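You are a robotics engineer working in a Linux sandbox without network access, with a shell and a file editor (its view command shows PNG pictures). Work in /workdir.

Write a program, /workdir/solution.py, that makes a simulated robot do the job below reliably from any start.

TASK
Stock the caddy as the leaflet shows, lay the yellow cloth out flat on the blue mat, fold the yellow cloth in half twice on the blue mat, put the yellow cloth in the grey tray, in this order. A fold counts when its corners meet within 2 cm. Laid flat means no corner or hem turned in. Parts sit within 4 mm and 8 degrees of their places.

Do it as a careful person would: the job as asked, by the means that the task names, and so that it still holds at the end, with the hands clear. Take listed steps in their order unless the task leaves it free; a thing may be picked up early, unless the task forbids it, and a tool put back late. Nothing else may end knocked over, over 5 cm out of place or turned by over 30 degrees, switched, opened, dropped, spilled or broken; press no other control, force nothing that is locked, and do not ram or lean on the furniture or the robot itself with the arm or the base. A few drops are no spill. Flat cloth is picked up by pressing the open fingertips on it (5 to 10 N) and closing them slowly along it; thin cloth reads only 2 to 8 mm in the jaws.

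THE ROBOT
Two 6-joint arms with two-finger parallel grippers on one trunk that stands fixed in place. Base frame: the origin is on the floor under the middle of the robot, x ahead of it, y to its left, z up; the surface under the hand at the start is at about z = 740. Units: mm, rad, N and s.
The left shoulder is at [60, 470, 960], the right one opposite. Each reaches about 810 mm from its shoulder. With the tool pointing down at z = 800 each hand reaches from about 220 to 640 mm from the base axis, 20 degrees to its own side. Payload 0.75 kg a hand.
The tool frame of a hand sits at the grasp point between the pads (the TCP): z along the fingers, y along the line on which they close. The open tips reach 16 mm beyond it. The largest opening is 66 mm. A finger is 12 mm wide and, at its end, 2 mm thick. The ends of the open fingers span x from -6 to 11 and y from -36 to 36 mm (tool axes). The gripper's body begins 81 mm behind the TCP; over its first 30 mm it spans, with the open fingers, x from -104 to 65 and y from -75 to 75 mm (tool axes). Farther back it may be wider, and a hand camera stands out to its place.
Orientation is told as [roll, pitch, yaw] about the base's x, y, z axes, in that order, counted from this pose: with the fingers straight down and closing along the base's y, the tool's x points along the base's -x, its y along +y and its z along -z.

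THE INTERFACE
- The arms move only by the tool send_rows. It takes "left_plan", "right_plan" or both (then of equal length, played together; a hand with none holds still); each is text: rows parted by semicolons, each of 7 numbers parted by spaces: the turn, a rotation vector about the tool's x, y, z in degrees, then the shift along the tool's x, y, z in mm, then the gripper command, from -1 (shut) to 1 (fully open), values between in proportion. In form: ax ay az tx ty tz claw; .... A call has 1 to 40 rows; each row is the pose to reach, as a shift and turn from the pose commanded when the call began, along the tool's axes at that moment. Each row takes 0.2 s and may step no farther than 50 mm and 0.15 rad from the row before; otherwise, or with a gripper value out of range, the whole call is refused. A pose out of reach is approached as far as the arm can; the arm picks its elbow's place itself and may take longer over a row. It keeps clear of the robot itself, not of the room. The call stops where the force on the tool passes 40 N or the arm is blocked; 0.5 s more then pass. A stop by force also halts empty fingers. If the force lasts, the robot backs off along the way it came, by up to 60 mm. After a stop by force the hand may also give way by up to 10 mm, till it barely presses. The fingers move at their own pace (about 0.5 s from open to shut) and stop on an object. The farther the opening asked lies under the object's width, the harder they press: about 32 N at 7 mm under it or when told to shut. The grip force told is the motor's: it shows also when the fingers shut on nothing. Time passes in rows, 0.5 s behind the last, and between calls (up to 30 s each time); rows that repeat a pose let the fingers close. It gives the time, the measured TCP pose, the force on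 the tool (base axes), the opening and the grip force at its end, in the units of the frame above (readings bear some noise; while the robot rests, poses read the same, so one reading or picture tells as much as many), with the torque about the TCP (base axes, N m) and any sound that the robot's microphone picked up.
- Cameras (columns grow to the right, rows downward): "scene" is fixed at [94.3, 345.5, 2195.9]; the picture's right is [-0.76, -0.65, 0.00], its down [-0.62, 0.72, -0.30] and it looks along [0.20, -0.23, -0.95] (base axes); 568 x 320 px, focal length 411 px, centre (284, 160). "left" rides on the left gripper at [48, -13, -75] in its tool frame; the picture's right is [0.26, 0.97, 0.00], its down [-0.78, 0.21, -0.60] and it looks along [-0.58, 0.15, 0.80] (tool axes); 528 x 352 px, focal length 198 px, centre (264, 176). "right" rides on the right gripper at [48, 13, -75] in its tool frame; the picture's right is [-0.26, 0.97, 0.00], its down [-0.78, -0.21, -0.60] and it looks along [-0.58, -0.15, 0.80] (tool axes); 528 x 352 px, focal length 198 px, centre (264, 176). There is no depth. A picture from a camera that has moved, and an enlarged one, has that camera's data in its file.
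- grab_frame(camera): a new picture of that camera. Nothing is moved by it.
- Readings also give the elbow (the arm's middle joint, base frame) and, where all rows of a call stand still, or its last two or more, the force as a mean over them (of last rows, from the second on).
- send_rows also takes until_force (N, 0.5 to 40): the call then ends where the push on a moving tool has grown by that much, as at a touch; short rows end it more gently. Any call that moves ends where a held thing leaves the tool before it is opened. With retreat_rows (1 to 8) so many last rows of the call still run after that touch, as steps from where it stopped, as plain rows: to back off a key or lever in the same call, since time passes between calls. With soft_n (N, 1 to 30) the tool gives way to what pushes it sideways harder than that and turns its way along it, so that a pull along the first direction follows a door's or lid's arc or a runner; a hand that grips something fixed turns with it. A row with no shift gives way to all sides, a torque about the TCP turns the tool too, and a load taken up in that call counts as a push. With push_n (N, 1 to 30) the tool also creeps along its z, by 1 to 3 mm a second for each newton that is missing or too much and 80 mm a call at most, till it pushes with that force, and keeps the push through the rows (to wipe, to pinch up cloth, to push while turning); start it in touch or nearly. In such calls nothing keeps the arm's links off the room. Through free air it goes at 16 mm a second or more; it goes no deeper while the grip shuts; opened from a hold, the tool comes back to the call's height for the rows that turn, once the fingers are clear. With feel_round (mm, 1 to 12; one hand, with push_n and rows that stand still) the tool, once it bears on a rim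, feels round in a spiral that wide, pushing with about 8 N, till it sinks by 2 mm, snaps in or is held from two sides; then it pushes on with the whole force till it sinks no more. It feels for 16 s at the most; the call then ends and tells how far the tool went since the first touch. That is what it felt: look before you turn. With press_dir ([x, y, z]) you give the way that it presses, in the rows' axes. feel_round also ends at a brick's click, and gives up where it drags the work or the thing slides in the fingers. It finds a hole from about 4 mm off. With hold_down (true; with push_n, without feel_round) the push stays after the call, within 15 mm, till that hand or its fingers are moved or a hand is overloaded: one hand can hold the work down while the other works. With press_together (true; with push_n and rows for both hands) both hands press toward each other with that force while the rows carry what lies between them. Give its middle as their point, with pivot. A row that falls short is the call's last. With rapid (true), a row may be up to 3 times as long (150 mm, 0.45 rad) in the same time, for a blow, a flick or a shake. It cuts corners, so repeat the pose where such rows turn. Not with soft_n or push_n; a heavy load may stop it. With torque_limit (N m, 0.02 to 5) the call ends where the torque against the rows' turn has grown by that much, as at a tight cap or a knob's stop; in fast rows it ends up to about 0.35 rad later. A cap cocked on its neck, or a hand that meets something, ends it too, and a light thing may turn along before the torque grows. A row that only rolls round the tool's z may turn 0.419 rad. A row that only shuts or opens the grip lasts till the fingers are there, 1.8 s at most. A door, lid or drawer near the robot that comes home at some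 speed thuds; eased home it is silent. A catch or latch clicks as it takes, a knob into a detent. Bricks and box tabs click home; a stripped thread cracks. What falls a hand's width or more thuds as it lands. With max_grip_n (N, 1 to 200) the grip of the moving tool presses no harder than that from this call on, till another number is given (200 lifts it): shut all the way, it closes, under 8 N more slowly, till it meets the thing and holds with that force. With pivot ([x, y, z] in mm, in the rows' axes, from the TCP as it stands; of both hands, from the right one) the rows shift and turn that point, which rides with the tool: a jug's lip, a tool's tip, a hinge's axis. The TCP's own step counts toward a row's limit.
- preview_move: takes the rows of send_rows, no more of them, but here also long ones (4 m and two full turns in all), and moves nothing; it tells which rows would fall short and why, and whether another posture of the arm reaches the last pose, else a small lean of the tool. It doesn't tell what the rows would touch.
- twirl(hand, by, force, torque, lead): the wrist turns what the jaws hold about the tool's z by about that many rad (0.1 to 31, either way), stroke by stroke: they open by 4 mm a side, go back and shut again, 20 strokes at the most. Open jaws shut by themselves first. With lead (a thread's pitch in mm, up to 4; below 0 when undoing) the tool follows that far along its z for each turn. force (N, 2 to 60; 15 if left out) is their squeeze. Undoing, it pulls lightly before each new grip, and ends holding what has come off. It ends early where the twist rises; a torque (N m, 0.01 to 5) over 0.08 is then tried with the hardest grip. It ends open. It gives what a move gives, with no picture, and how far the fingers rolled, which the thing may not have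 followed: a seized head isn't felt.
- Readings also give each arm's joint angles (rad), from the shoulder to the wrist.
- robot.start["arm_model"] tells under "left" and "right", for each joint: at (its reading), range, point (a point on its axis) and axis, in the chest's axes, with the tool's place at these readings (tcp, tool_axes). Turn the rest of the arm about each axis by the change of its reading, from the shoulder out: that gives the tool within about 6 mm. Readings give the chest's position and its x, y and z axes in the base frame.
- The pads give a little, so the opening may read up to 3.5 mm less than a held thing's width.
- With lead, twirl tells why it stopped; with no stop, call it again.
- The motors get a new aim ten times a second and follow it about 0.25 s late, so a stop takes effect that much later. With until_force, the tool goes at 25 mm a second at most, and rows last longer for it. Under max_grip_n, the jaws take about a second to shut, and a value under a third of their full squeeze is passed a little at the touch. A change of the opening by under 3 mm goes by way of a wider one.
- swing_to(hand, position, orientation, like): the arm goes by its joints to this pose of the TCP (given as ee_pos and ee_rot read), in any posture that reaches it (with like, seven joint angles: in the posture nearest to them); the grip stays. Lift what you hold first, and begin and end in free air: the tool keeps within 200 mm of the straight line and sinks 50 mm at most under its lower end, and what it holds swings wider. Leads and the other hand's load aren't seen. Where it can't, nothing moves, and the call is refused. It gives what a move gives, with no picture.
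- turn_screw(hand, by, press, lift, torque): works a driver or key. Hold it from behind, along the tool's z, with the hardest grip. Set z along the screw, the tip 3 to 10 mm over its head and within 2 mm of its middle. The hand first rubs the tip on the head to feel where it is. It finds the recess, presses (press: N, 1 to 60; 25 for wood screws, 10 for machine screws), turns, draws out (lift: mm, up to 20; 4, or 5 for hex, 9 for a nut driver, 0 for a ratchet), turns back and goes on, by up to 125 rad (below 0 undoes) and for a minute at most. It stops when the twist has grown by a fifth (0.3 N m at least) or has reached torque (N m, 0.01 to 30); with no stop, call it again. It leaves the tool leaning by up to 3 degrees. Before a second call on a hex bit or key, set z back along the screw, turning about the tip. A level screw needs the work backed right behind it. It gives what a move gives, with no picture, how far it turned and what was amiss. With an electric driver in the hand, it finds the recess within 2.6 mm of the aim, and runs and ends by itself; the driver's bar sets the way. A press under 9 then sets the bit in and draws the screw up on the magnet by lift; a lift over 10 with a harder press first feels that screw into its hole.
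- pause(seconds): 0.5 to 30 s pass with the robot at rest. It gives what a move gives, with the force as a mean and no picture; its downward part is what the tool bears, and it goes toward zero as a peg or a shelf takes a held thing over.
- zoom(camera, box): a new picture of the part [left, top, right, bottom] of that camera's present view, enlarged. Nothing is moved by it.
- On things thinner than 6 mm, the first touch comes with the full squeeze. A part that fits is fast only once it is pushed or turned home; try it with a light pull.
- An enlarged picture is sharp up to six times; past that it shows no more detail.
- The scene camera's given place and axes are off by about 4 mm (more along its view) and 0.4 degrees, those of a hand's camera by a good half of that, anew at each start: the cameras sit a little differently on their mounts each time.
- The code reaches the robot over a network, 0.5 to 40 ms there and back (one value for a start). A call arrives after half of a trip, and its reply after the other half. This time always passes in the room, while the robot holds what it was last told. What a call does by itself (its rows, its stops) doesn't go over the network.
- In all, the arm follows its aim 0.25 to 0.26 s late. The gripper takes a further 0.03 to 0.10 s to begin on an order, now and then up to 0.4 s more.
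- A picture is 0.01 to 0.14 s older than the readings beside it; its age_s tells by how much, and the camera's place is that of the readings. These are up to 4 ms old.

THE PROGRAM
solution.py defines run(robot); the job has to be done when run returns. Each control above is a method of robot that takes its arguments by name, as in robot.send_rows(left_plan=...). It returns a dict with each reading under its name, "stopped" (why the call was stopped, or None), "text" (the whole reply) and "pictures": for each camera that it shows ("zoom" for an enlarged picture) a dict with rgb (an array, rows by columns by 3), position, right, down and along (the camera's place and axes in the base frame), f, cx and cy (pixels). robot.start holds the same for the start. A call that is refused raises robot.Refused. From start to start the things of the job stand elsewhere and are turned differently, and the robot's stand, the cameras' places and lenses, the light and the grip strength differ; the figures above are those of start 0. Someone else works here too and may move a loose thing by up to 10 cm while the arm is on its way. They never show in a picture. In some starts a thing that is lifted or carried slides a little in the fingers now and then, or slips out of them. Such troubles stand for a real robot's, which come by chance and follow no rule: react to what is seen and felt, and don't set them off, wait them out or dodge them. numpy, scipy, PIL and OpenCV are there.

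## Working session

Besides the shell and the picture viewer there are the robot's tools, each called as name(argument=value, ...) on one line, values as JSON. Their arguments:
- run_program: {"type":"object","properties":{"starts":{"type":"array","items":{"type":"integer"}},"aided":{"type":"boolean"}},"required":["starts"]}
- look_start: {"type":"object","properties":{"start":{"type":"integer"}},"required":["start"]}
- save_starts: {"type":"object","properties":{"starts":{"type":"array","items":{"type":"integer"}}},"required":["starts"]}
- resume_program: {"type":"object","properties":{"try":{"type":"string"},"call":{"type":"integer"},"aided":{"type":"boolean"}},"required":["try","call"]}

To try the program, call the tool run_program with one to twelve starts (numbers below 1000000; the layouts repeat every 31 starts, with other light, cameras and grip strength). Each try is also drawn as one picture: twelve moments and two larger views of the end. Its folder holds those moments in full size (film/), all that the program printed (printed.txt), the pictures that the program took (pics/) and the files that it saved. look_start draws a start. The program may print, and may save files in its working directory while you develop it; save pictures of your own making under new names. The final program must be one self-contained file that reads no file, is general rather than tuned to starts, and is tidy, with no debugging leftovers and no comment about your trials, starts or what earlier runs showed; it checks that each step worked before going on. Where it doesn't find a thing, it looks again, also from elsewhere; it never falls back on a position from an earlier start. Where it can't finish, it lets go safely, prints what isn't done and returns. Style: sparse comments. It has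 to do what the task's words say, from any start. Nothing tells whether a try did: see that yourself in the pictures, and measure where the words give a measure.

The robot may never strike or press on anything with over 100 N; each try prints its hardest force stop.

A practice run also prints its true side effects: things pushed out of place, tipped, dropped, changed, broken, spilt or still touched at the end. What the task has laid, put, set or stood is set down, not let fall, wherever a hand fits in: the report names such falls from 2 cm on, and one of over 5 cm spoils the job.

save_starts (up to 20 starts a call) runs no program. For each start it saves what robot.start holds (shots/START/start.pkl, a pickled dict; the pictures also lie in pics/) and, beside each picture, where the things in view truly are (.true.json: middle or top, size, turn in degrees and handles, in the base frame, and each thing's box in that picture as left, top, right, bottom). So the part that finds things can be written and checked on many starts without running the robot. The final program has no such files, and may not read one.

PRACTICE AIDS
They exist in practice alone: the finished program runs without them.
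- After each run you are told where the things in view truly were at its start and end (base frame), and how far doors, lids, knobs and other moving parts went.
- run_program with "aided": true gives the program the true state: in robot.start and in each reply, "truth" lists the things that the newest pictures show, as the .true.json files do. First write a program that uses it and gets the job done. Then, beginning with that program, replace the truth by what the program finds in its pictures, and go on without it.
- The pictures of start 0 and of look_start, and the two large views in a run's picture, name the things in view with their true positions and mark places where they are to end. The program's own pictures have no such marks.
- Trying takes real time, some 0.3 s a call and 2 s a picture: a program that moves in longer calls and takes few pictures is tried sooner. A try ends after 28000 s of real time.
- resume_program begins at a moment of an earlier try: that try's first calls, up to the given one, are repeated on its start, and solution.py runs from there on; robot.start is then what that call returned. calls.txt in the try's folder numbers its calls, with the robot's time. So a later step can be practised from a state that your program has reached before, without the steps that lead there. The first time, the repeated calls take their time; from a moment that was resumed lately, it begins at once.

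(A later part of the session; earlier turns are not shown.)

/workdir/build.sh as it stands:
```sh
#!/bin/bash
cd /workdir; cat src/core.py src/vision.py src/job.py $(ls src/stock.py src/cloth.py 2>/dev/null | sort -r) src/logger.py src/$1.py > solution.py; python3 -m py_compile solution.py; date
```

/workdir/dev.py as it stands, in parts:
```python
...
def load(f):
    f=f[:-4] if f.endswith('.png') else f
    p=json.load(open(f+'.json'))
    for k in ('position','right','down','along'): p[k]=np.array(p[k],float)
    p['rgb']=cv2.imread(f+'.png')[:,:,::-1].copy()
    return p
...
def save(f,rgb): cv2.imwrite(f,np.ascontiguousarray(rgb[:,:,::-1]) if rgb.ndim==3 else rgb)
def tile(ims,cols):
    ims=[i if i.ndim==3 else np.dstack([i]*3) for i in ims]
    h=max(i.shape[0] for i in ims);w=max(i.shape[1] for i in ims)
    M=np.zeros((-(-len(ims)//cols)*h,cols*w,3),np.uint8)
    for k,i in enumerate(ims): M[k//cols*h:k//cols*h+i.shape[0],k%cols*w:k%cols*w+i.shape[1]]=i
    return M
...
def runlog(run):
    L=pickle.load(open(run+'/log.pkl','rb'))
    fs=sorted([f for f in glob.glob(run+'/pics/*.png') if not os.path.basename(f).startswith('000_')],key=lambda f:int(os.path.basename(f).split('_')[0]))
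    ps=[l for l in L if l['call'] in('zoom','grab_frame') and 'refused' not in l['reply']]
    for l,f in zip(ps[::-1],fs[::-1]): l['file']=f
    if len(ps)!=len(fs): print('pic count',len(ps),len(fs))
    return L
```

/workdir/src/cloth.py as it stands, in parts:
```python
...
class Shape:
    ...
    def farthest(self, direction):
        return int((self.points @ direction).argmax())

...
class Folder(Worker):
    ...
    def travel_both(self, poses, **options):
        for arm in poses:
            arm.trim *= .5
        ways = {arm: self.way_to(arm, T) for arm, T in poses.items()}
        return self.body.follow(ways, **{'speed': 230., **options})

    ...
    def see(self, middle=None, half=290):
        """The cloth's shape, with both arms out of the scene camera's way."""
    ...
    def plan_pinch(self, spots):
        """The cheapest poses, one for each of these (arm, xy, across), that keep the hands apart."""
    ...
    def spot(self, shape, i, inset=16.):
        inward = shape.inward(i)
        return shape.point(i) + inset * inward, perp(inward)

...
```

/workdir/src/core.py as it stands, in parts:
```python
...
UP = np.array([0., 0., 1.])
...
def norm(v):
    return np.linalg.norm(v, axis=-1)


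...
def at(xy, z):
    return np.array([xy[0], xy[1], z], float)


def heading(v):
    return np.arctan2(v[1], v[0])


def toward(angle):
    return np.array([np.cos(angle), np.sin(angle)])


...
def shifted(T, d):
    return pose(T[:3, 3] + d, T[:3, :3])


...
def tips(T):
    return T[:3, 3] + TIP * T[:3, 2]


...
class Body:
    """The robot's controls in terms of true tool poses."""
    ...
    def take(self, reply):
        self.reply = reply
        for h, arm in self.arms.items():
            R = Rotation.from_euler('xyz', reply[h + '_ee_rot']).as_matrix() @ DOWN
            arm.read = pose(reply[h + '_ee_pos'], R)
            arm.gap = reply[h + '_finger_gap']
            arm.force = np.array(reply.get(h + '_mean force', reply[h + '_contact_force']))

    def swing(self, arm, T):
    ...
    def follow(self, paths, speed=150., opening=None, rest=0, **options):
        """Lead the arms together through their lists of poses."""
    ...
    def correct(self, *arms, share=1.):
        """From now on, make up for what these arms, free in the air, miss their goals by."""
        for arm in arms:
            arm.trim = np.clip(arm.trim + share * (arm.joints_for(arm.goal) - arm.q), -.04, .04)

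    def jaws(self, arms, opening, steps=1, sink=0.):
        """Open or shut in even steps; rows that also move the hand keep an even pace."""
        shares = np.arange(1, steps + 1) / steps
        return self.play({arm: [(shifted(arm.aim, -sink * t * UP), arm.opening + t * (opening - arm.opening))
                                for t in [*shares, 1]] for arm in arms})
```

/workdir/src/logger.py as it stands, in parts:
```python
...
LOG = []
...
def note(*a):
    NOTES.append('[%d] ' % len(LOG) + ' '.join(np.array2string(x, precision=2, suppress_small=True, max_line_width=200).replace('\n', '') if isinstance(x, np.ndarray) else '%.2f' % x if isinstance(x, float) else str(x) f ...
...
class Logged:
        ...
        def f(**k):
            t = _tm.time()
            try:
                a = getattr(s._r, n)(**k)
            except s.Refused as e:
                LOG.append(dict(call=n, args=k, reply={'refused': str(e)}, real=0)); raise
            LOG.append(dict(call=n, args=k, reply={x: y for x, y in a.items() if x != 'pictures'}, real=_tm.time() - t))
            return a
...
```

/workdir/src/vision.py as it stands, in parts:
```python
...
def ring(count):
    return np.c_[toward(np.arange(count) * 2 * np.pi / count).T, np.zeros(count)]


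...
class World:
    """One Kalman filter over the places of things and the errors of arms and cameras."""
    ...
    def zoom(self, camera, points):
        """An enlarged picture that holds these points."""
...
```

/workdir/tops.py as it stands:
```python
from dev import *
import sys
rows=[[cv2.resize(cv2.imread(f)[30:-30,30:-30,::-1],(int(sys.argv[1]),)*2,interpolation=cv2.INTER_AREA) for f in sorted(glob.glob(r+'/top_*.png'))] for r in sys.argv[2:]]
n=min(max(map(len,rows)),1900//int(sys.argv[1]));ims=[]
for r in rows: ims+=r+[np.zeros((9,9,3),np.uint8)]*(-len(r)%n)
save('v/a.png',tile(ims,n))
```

View /workdir/v/a.png

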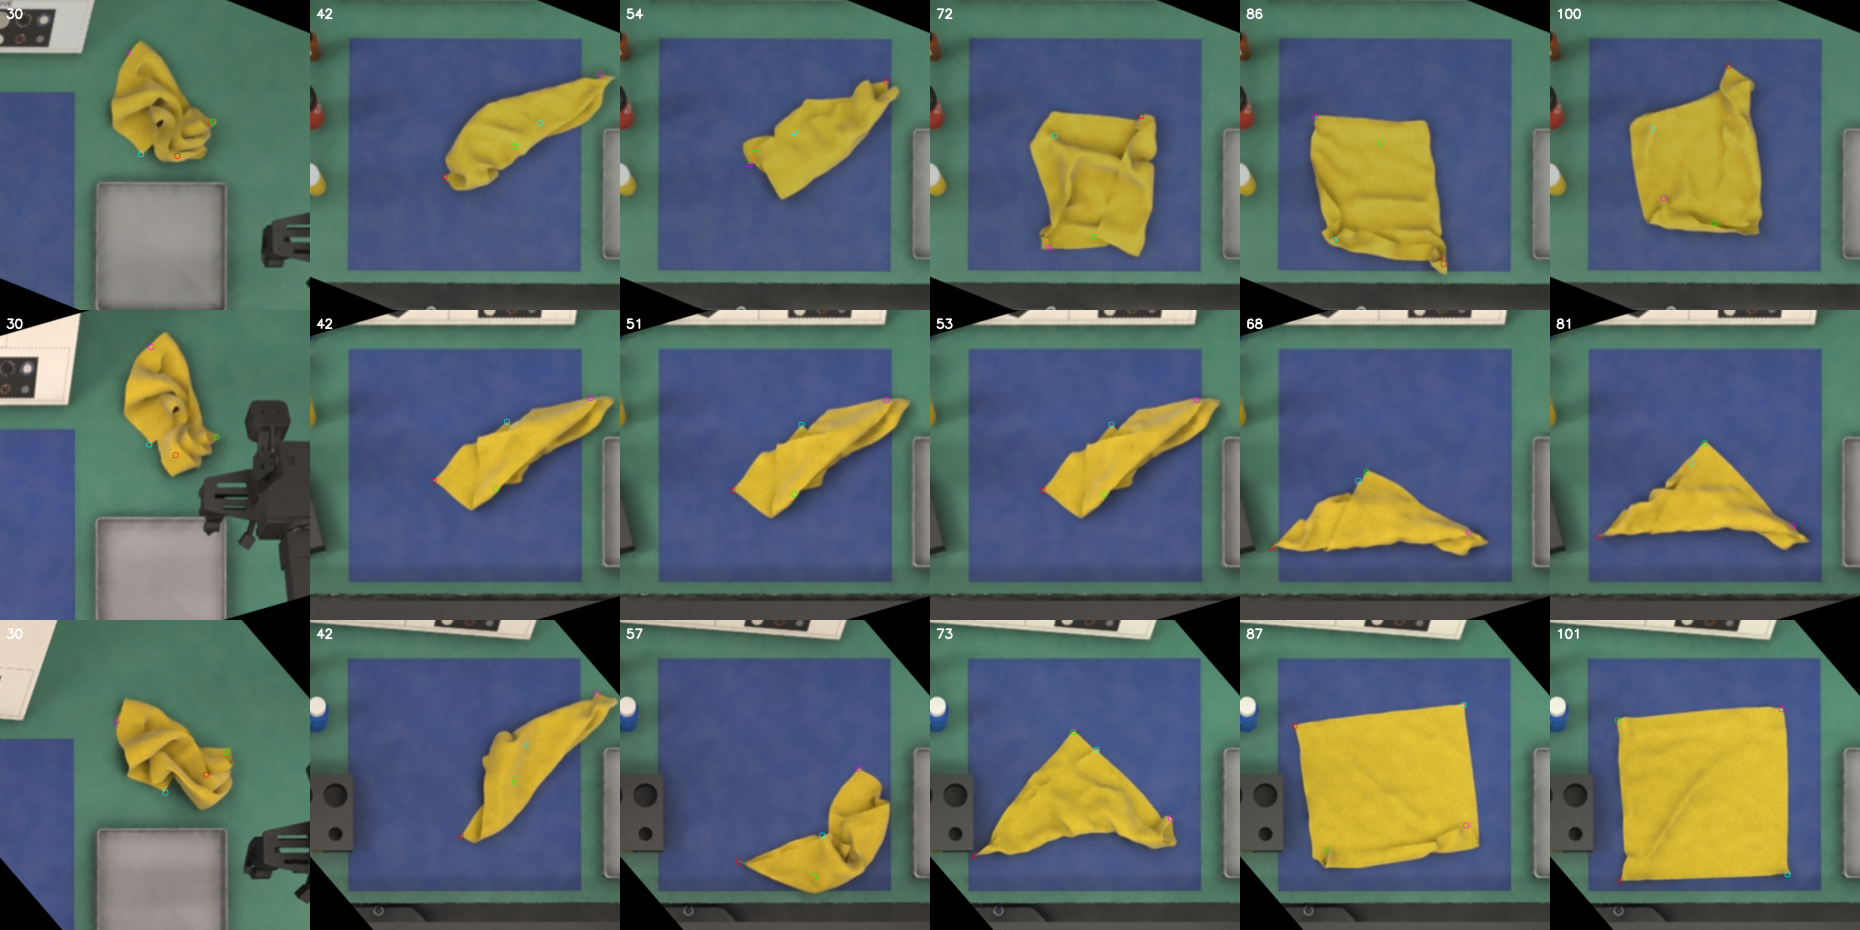

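```bash
cd /workdir
cat >> src/logger.py <<'E'
def dump(w, name='world.pkl'):
    _pk.dump((w.x, w.P, [(t.base, t.stocked) for t in w.things], w.gains), open(name, 'wb'))
def resumed(robot, run):
    import json
    d = '/workdir/runs/' + run; now = robot.start
    robot.start = _pk.load(open(d + '/start.pkl', 'rb'))
    robot.start['pictures'] = {c: dict(json.load(open(f'{d}/pics/000_{c}.json')), rgb=cv2.imread(f'{d}/pics/000_{c}.png')) for c in ('scene', 'left', 'right')}
    b = Body(robot); w = World(b)
    w.x[:], w.P, B, w.gains = _pk.load(open(d + '/world.pkl', 'rb'))
    for t, x in zip(w.things, B): t.base, t.stocked = x if isinstance(x, tuple) else (x, False)
    b.take(robot.pause(seconds=.5))
    for a in b.arms.values(): b.swing(a, a.tool)
    return b, w, 'left_ee_pos' in now
def closeup(w, a, r=55):
    w.zoom(a.side, tips(a.tool) + ring(8) * r)
    c = [t for t in LOG[-1]['reply'].get('truth', []) if t['name'] == 'yellow cloth']
    if c:
        m = [t for t in w.body.robot.start['truth'] if t['name'] == 'blue mat']
        C = np.array(c[0]['own_corners']) + at(w.mat.xy - m[0]['top'][:2], 0) - tips(a.tool)
        note('corner-tip', a.side, C[norm(C).argmin()].round())
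E
cat > src/exp5.py <<'E'
@logged
def run(robot):
    b,w,alt=resumed(robot,'013_start19');f=Folder(b,w)
    for far,op,ins,turn in ([(1,40,14,0),(-1,30,12,0),(1,56,16,0),(-1,22,9,0)] if alt else [(1,40,16,.8),(-1,40,14,1.57),(1,30,13,.8),(-1,44,30,1.57)]):
        s=f.see();spots=[]
        for a,e in zip(f.arms,(1,-1)):
            xy,ac=f.spot(s,s.farthest(np.array([far,e])),ins);spots.append((a,xy,toward(heading(ac)+turn*e*far),.01))
        P=f.plan_pinch(spots)[0];note('TEST',far,op,ins,turn,P is not None)
        if P is None: continue
        f.travel_both({a:shifted(T,70*UP) for a,T in P.items()},opening=op)
        def go(z,**k): b.follow({a:[shifted(T,z*UP)] for a,T in P.items()},speed=70,**k)
        go(30);b.correct(*P);go(-3,rest=1);note([a.force for a in P]);closeup(w,b.right)
        b.jaws(P,0,8,1.);closeup(w,b.right);closeup(w,b.left)
        b.follow({a:[shifted(T,[-far*15,0,50])] for a,T in P.items()},speed=70);note('gaps',[a.gap for a in P]);closeup(w,b.right)
        go(4);b.jaws(P,op,4,.5);closeup(w,b.right);go(30);closeup(w,b.right)
    f.see()
E
./build.sh exp5
```

```text
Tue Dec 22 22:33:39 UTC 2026
```

resume_program(try="013_start19", call=100, aided=true)

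```text
start 19: the program ran to its end; ended at 288 s after 41 calls; force stops 0; side effects: none; picture: runs/014_start19/film.png
truly, at the start (base frame, mm): cleaning caddy middle [357.0, 193.0, 758.0], turned -90.0 degrees; alcohol dispenser middle [500.0, 233.0, 789.0], turned 21.0 degrees; flux remover can middle [635.0, 296.0, 802.0], turned -80.0 degrees; lacquer bottle middle [515.0, 157.0, 786.0], turned -180.0 degrees; swab tube middle [470.0, 350.0, 792.0], turned -146.0 degrees; flux bottle middle [602.0, 183.0, 790.0], turned -152.0 degrees; solder tube middle [331.0, 401.0, 780.0], turned 126.0 degrees; yellow cloth middle [579.0, -457.0, 755.0], its own corners [[561.0, -506.0, 741.0], [599.0, -540.0, 755.0], [650.0, -356.0, 741.0], [531.0, -438.0, 741.0]], 26% lying open; blue mat top [425.0, -90.0, 742.0], turned -90.0 degrees; clean tray top [358.0, -425.0, 744.0], turned -90.0 degrees; grey tray middle [358.0, -425.0, 750.0], turned -90.0 degrees
truly, at the end (base frame, mm): cleaning caddy middle [357.0, 193.0, 758.0], turned -90.0 degrees; alcohol dispenser middle [500.0, 233.0, 789.0], turned 21.0 degrees; flux remover can middle [635.0, 296.0, 802.0], turned -80.0 degrees; lacquer bottle middle [515.0, 157.0, 786.0], turned -180.0 degrees; swab tube middle [470.0, 350.0, 792.0], turned -146.0 degrees; flux bottle middle [602.0, 183.0, 790.0], turned -152.0 degrees; solder tube middle [331.0, 401.0, 780.0], turned 126.0 degrees; yellow cloth middle [387.0, -91.0, 744.0], its own corners [[242.0, 49.0, 749.0], [517.0, 52.0, 744.0], [528.0, -224.0, 748.0], [251.0, -230.0, 751.0]], 96% lying open; blue mat top [425.0, -90.0, 742.0], turned -90.0 degrees; clean tray top [358.0, -425.0, 744.0], turned -90.0 degrees; grey tray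 middle [358.0, -425.0, 750.0], turned -90.0 degrees
```

resume_program(try="013_start19", call=101, aided=true)

```text
start 19: the program ran to its end; ended at 285 s after 41 calls; force stops 0; side effects: none; picture: runs/015_start19/film.png
truly, at the start (base frame, mm): cleaning caddy middle [357.0, 193.0, 758.0], turned -90.0 degrees; alcohol dispenser middle [500.0, 233.0, 789.0], turned 21.0 degrees; flux remover can middle [635.0, 296.0, 802.0], turned -80.0 degrees; lacquer bottle middle [515.0, 157.0, 786.0], turned -180.0 degrees; swab tube middle [470.0, 350.0, 792.0], turned -146.0 degrees; flux bottle middle [602.0, 183.0, 790.0], turned -152.0 degrees; solder tube middle [331.0, 401.0, 780.0], turned 126.0 degrees; yellow cloth middle [579.0, -457.0, 755.0], its own corners [[561.0, -506.0, 741.0], [599.0, -540.0, 755.0], [650.0, -356.0, 741.0], [531.0, -438.0, 741.0]], 26% lying open; blue mat top [425.0, -90.0, 742.0], turned -90.0 degrees; clean tray top [358.0, -425.0, 744.0], turned -90.0 degrees; grey tray middle [358.0, -425.0, 750.0], turned -90.0 degrees
truly, at the end (base frame, mm): cleaning caddy middle [357.0, 193.0, 758.0], turned -90.0 degrees; alcohol dispenser middle [500.0, 233.0, 789.0], turned 21.0 degrees; flux remover can middle [635.0, 296.0, 802.0], turned -80.0 degrees; lacquer bottle middle [515.0, 157.0, 786.0], turned -180.0 degrees; swab tube middle [470.0, 350.0, 792.0], turned -146.0 degrees; flux bottle middle [602.0, 183.0, 790.0], turned -152.0 degrees; solder tube middle [331.0, 401.0, 780.0], turned 126.0 degrees; yellow cloth middle [383.0, -93.0, 744.0], its own corners [[242.0, 48.0, 751.0], [518.0, 45.0, 744.0], [520.0, -231.0, 747.0], [245.0, -231.0, 746.0]], 94% lying open; blue mat top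 [425.0, -90.0, 742.0], turned -90.0 degrees; clean tray top [358.0, -425.0, 744.0], turned -90.0 degrees; grey tray middle [358.0, -425.0, 750.0], turned -90.0 degrees
```

```bash
cd /workdir; cat runs/01{4,5}_start19/notes.txt | grep -v cloth | sed 's/  */ /g;s/array//g;s/corner-tip //' | cut -d' ' -f2- | tr '\n' ';'; python3 - <<'E'
from dev import *
ims=[]
for r in('014','015'):
    ims+=[cv2.resize(load(l['file'])['rgb'],(372,248)) for l in runlog(f'runs/{r}_start19') if 'file' in l and l['args']['camera']=='right']
save('v/a.png',tile(ims,5))
E
```

```text
TEST 1 40 14 0 False;TEST -1 30 12 0 True;[([-1.4, 1.6, 11.7]), ([-2.5, -3. , 9.8])];right [-14. -11. 1.];right [ -8. -10. 11.];left [-9. 12. 6.];gaps [1.5, 1.5];right [ -8. -10. 12.];right [-16. -11. 4.];right [-15. -11. -23.];TEST 1 56 16 0 False;TEST -1 22 9 0 True;[([-0.2, 2.7, 12.3]), ([-1.9, -1.3, 14.5])];right [-8. -7. 5.];right [-4. -4. 13.];left [-7. 10. 8.];gaps [1.5, 1.1];right [-3. -4. 12.];right [-8. -7. 7.];right [ -9. -10. -22.];real 76.09 cpu 2.76;TEST 1 40 14 0 False;TEST -1 30 12 0 True;[([-0.8, 1.2, 11.4]), ([-3.1, -2.8, 12.1])];right [-13. -10. 1.];right [-7. -9. 11.];left [-10. 13. 6.];gaps [1.5, 1.5];right [-6. -9. 11.];right [-15. -12. 3.];right [-15. -12. -25.];TEST 1 56 16 0 False;TEST -1 22 9 0 True;[([-0.4, 2.7, 11.6]), ([-1.4, -1.7, 14.5])];right [-9. -8. 1.];right [-6. -6. 10.];left [-7. 10. 8.];gaps [1.5, 1.1];right [-5. -6. 11.];right [-13. -9. 1.];right [-16. -11. -27.];real 78.62 cpu 2.22;pic count 17 18
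```

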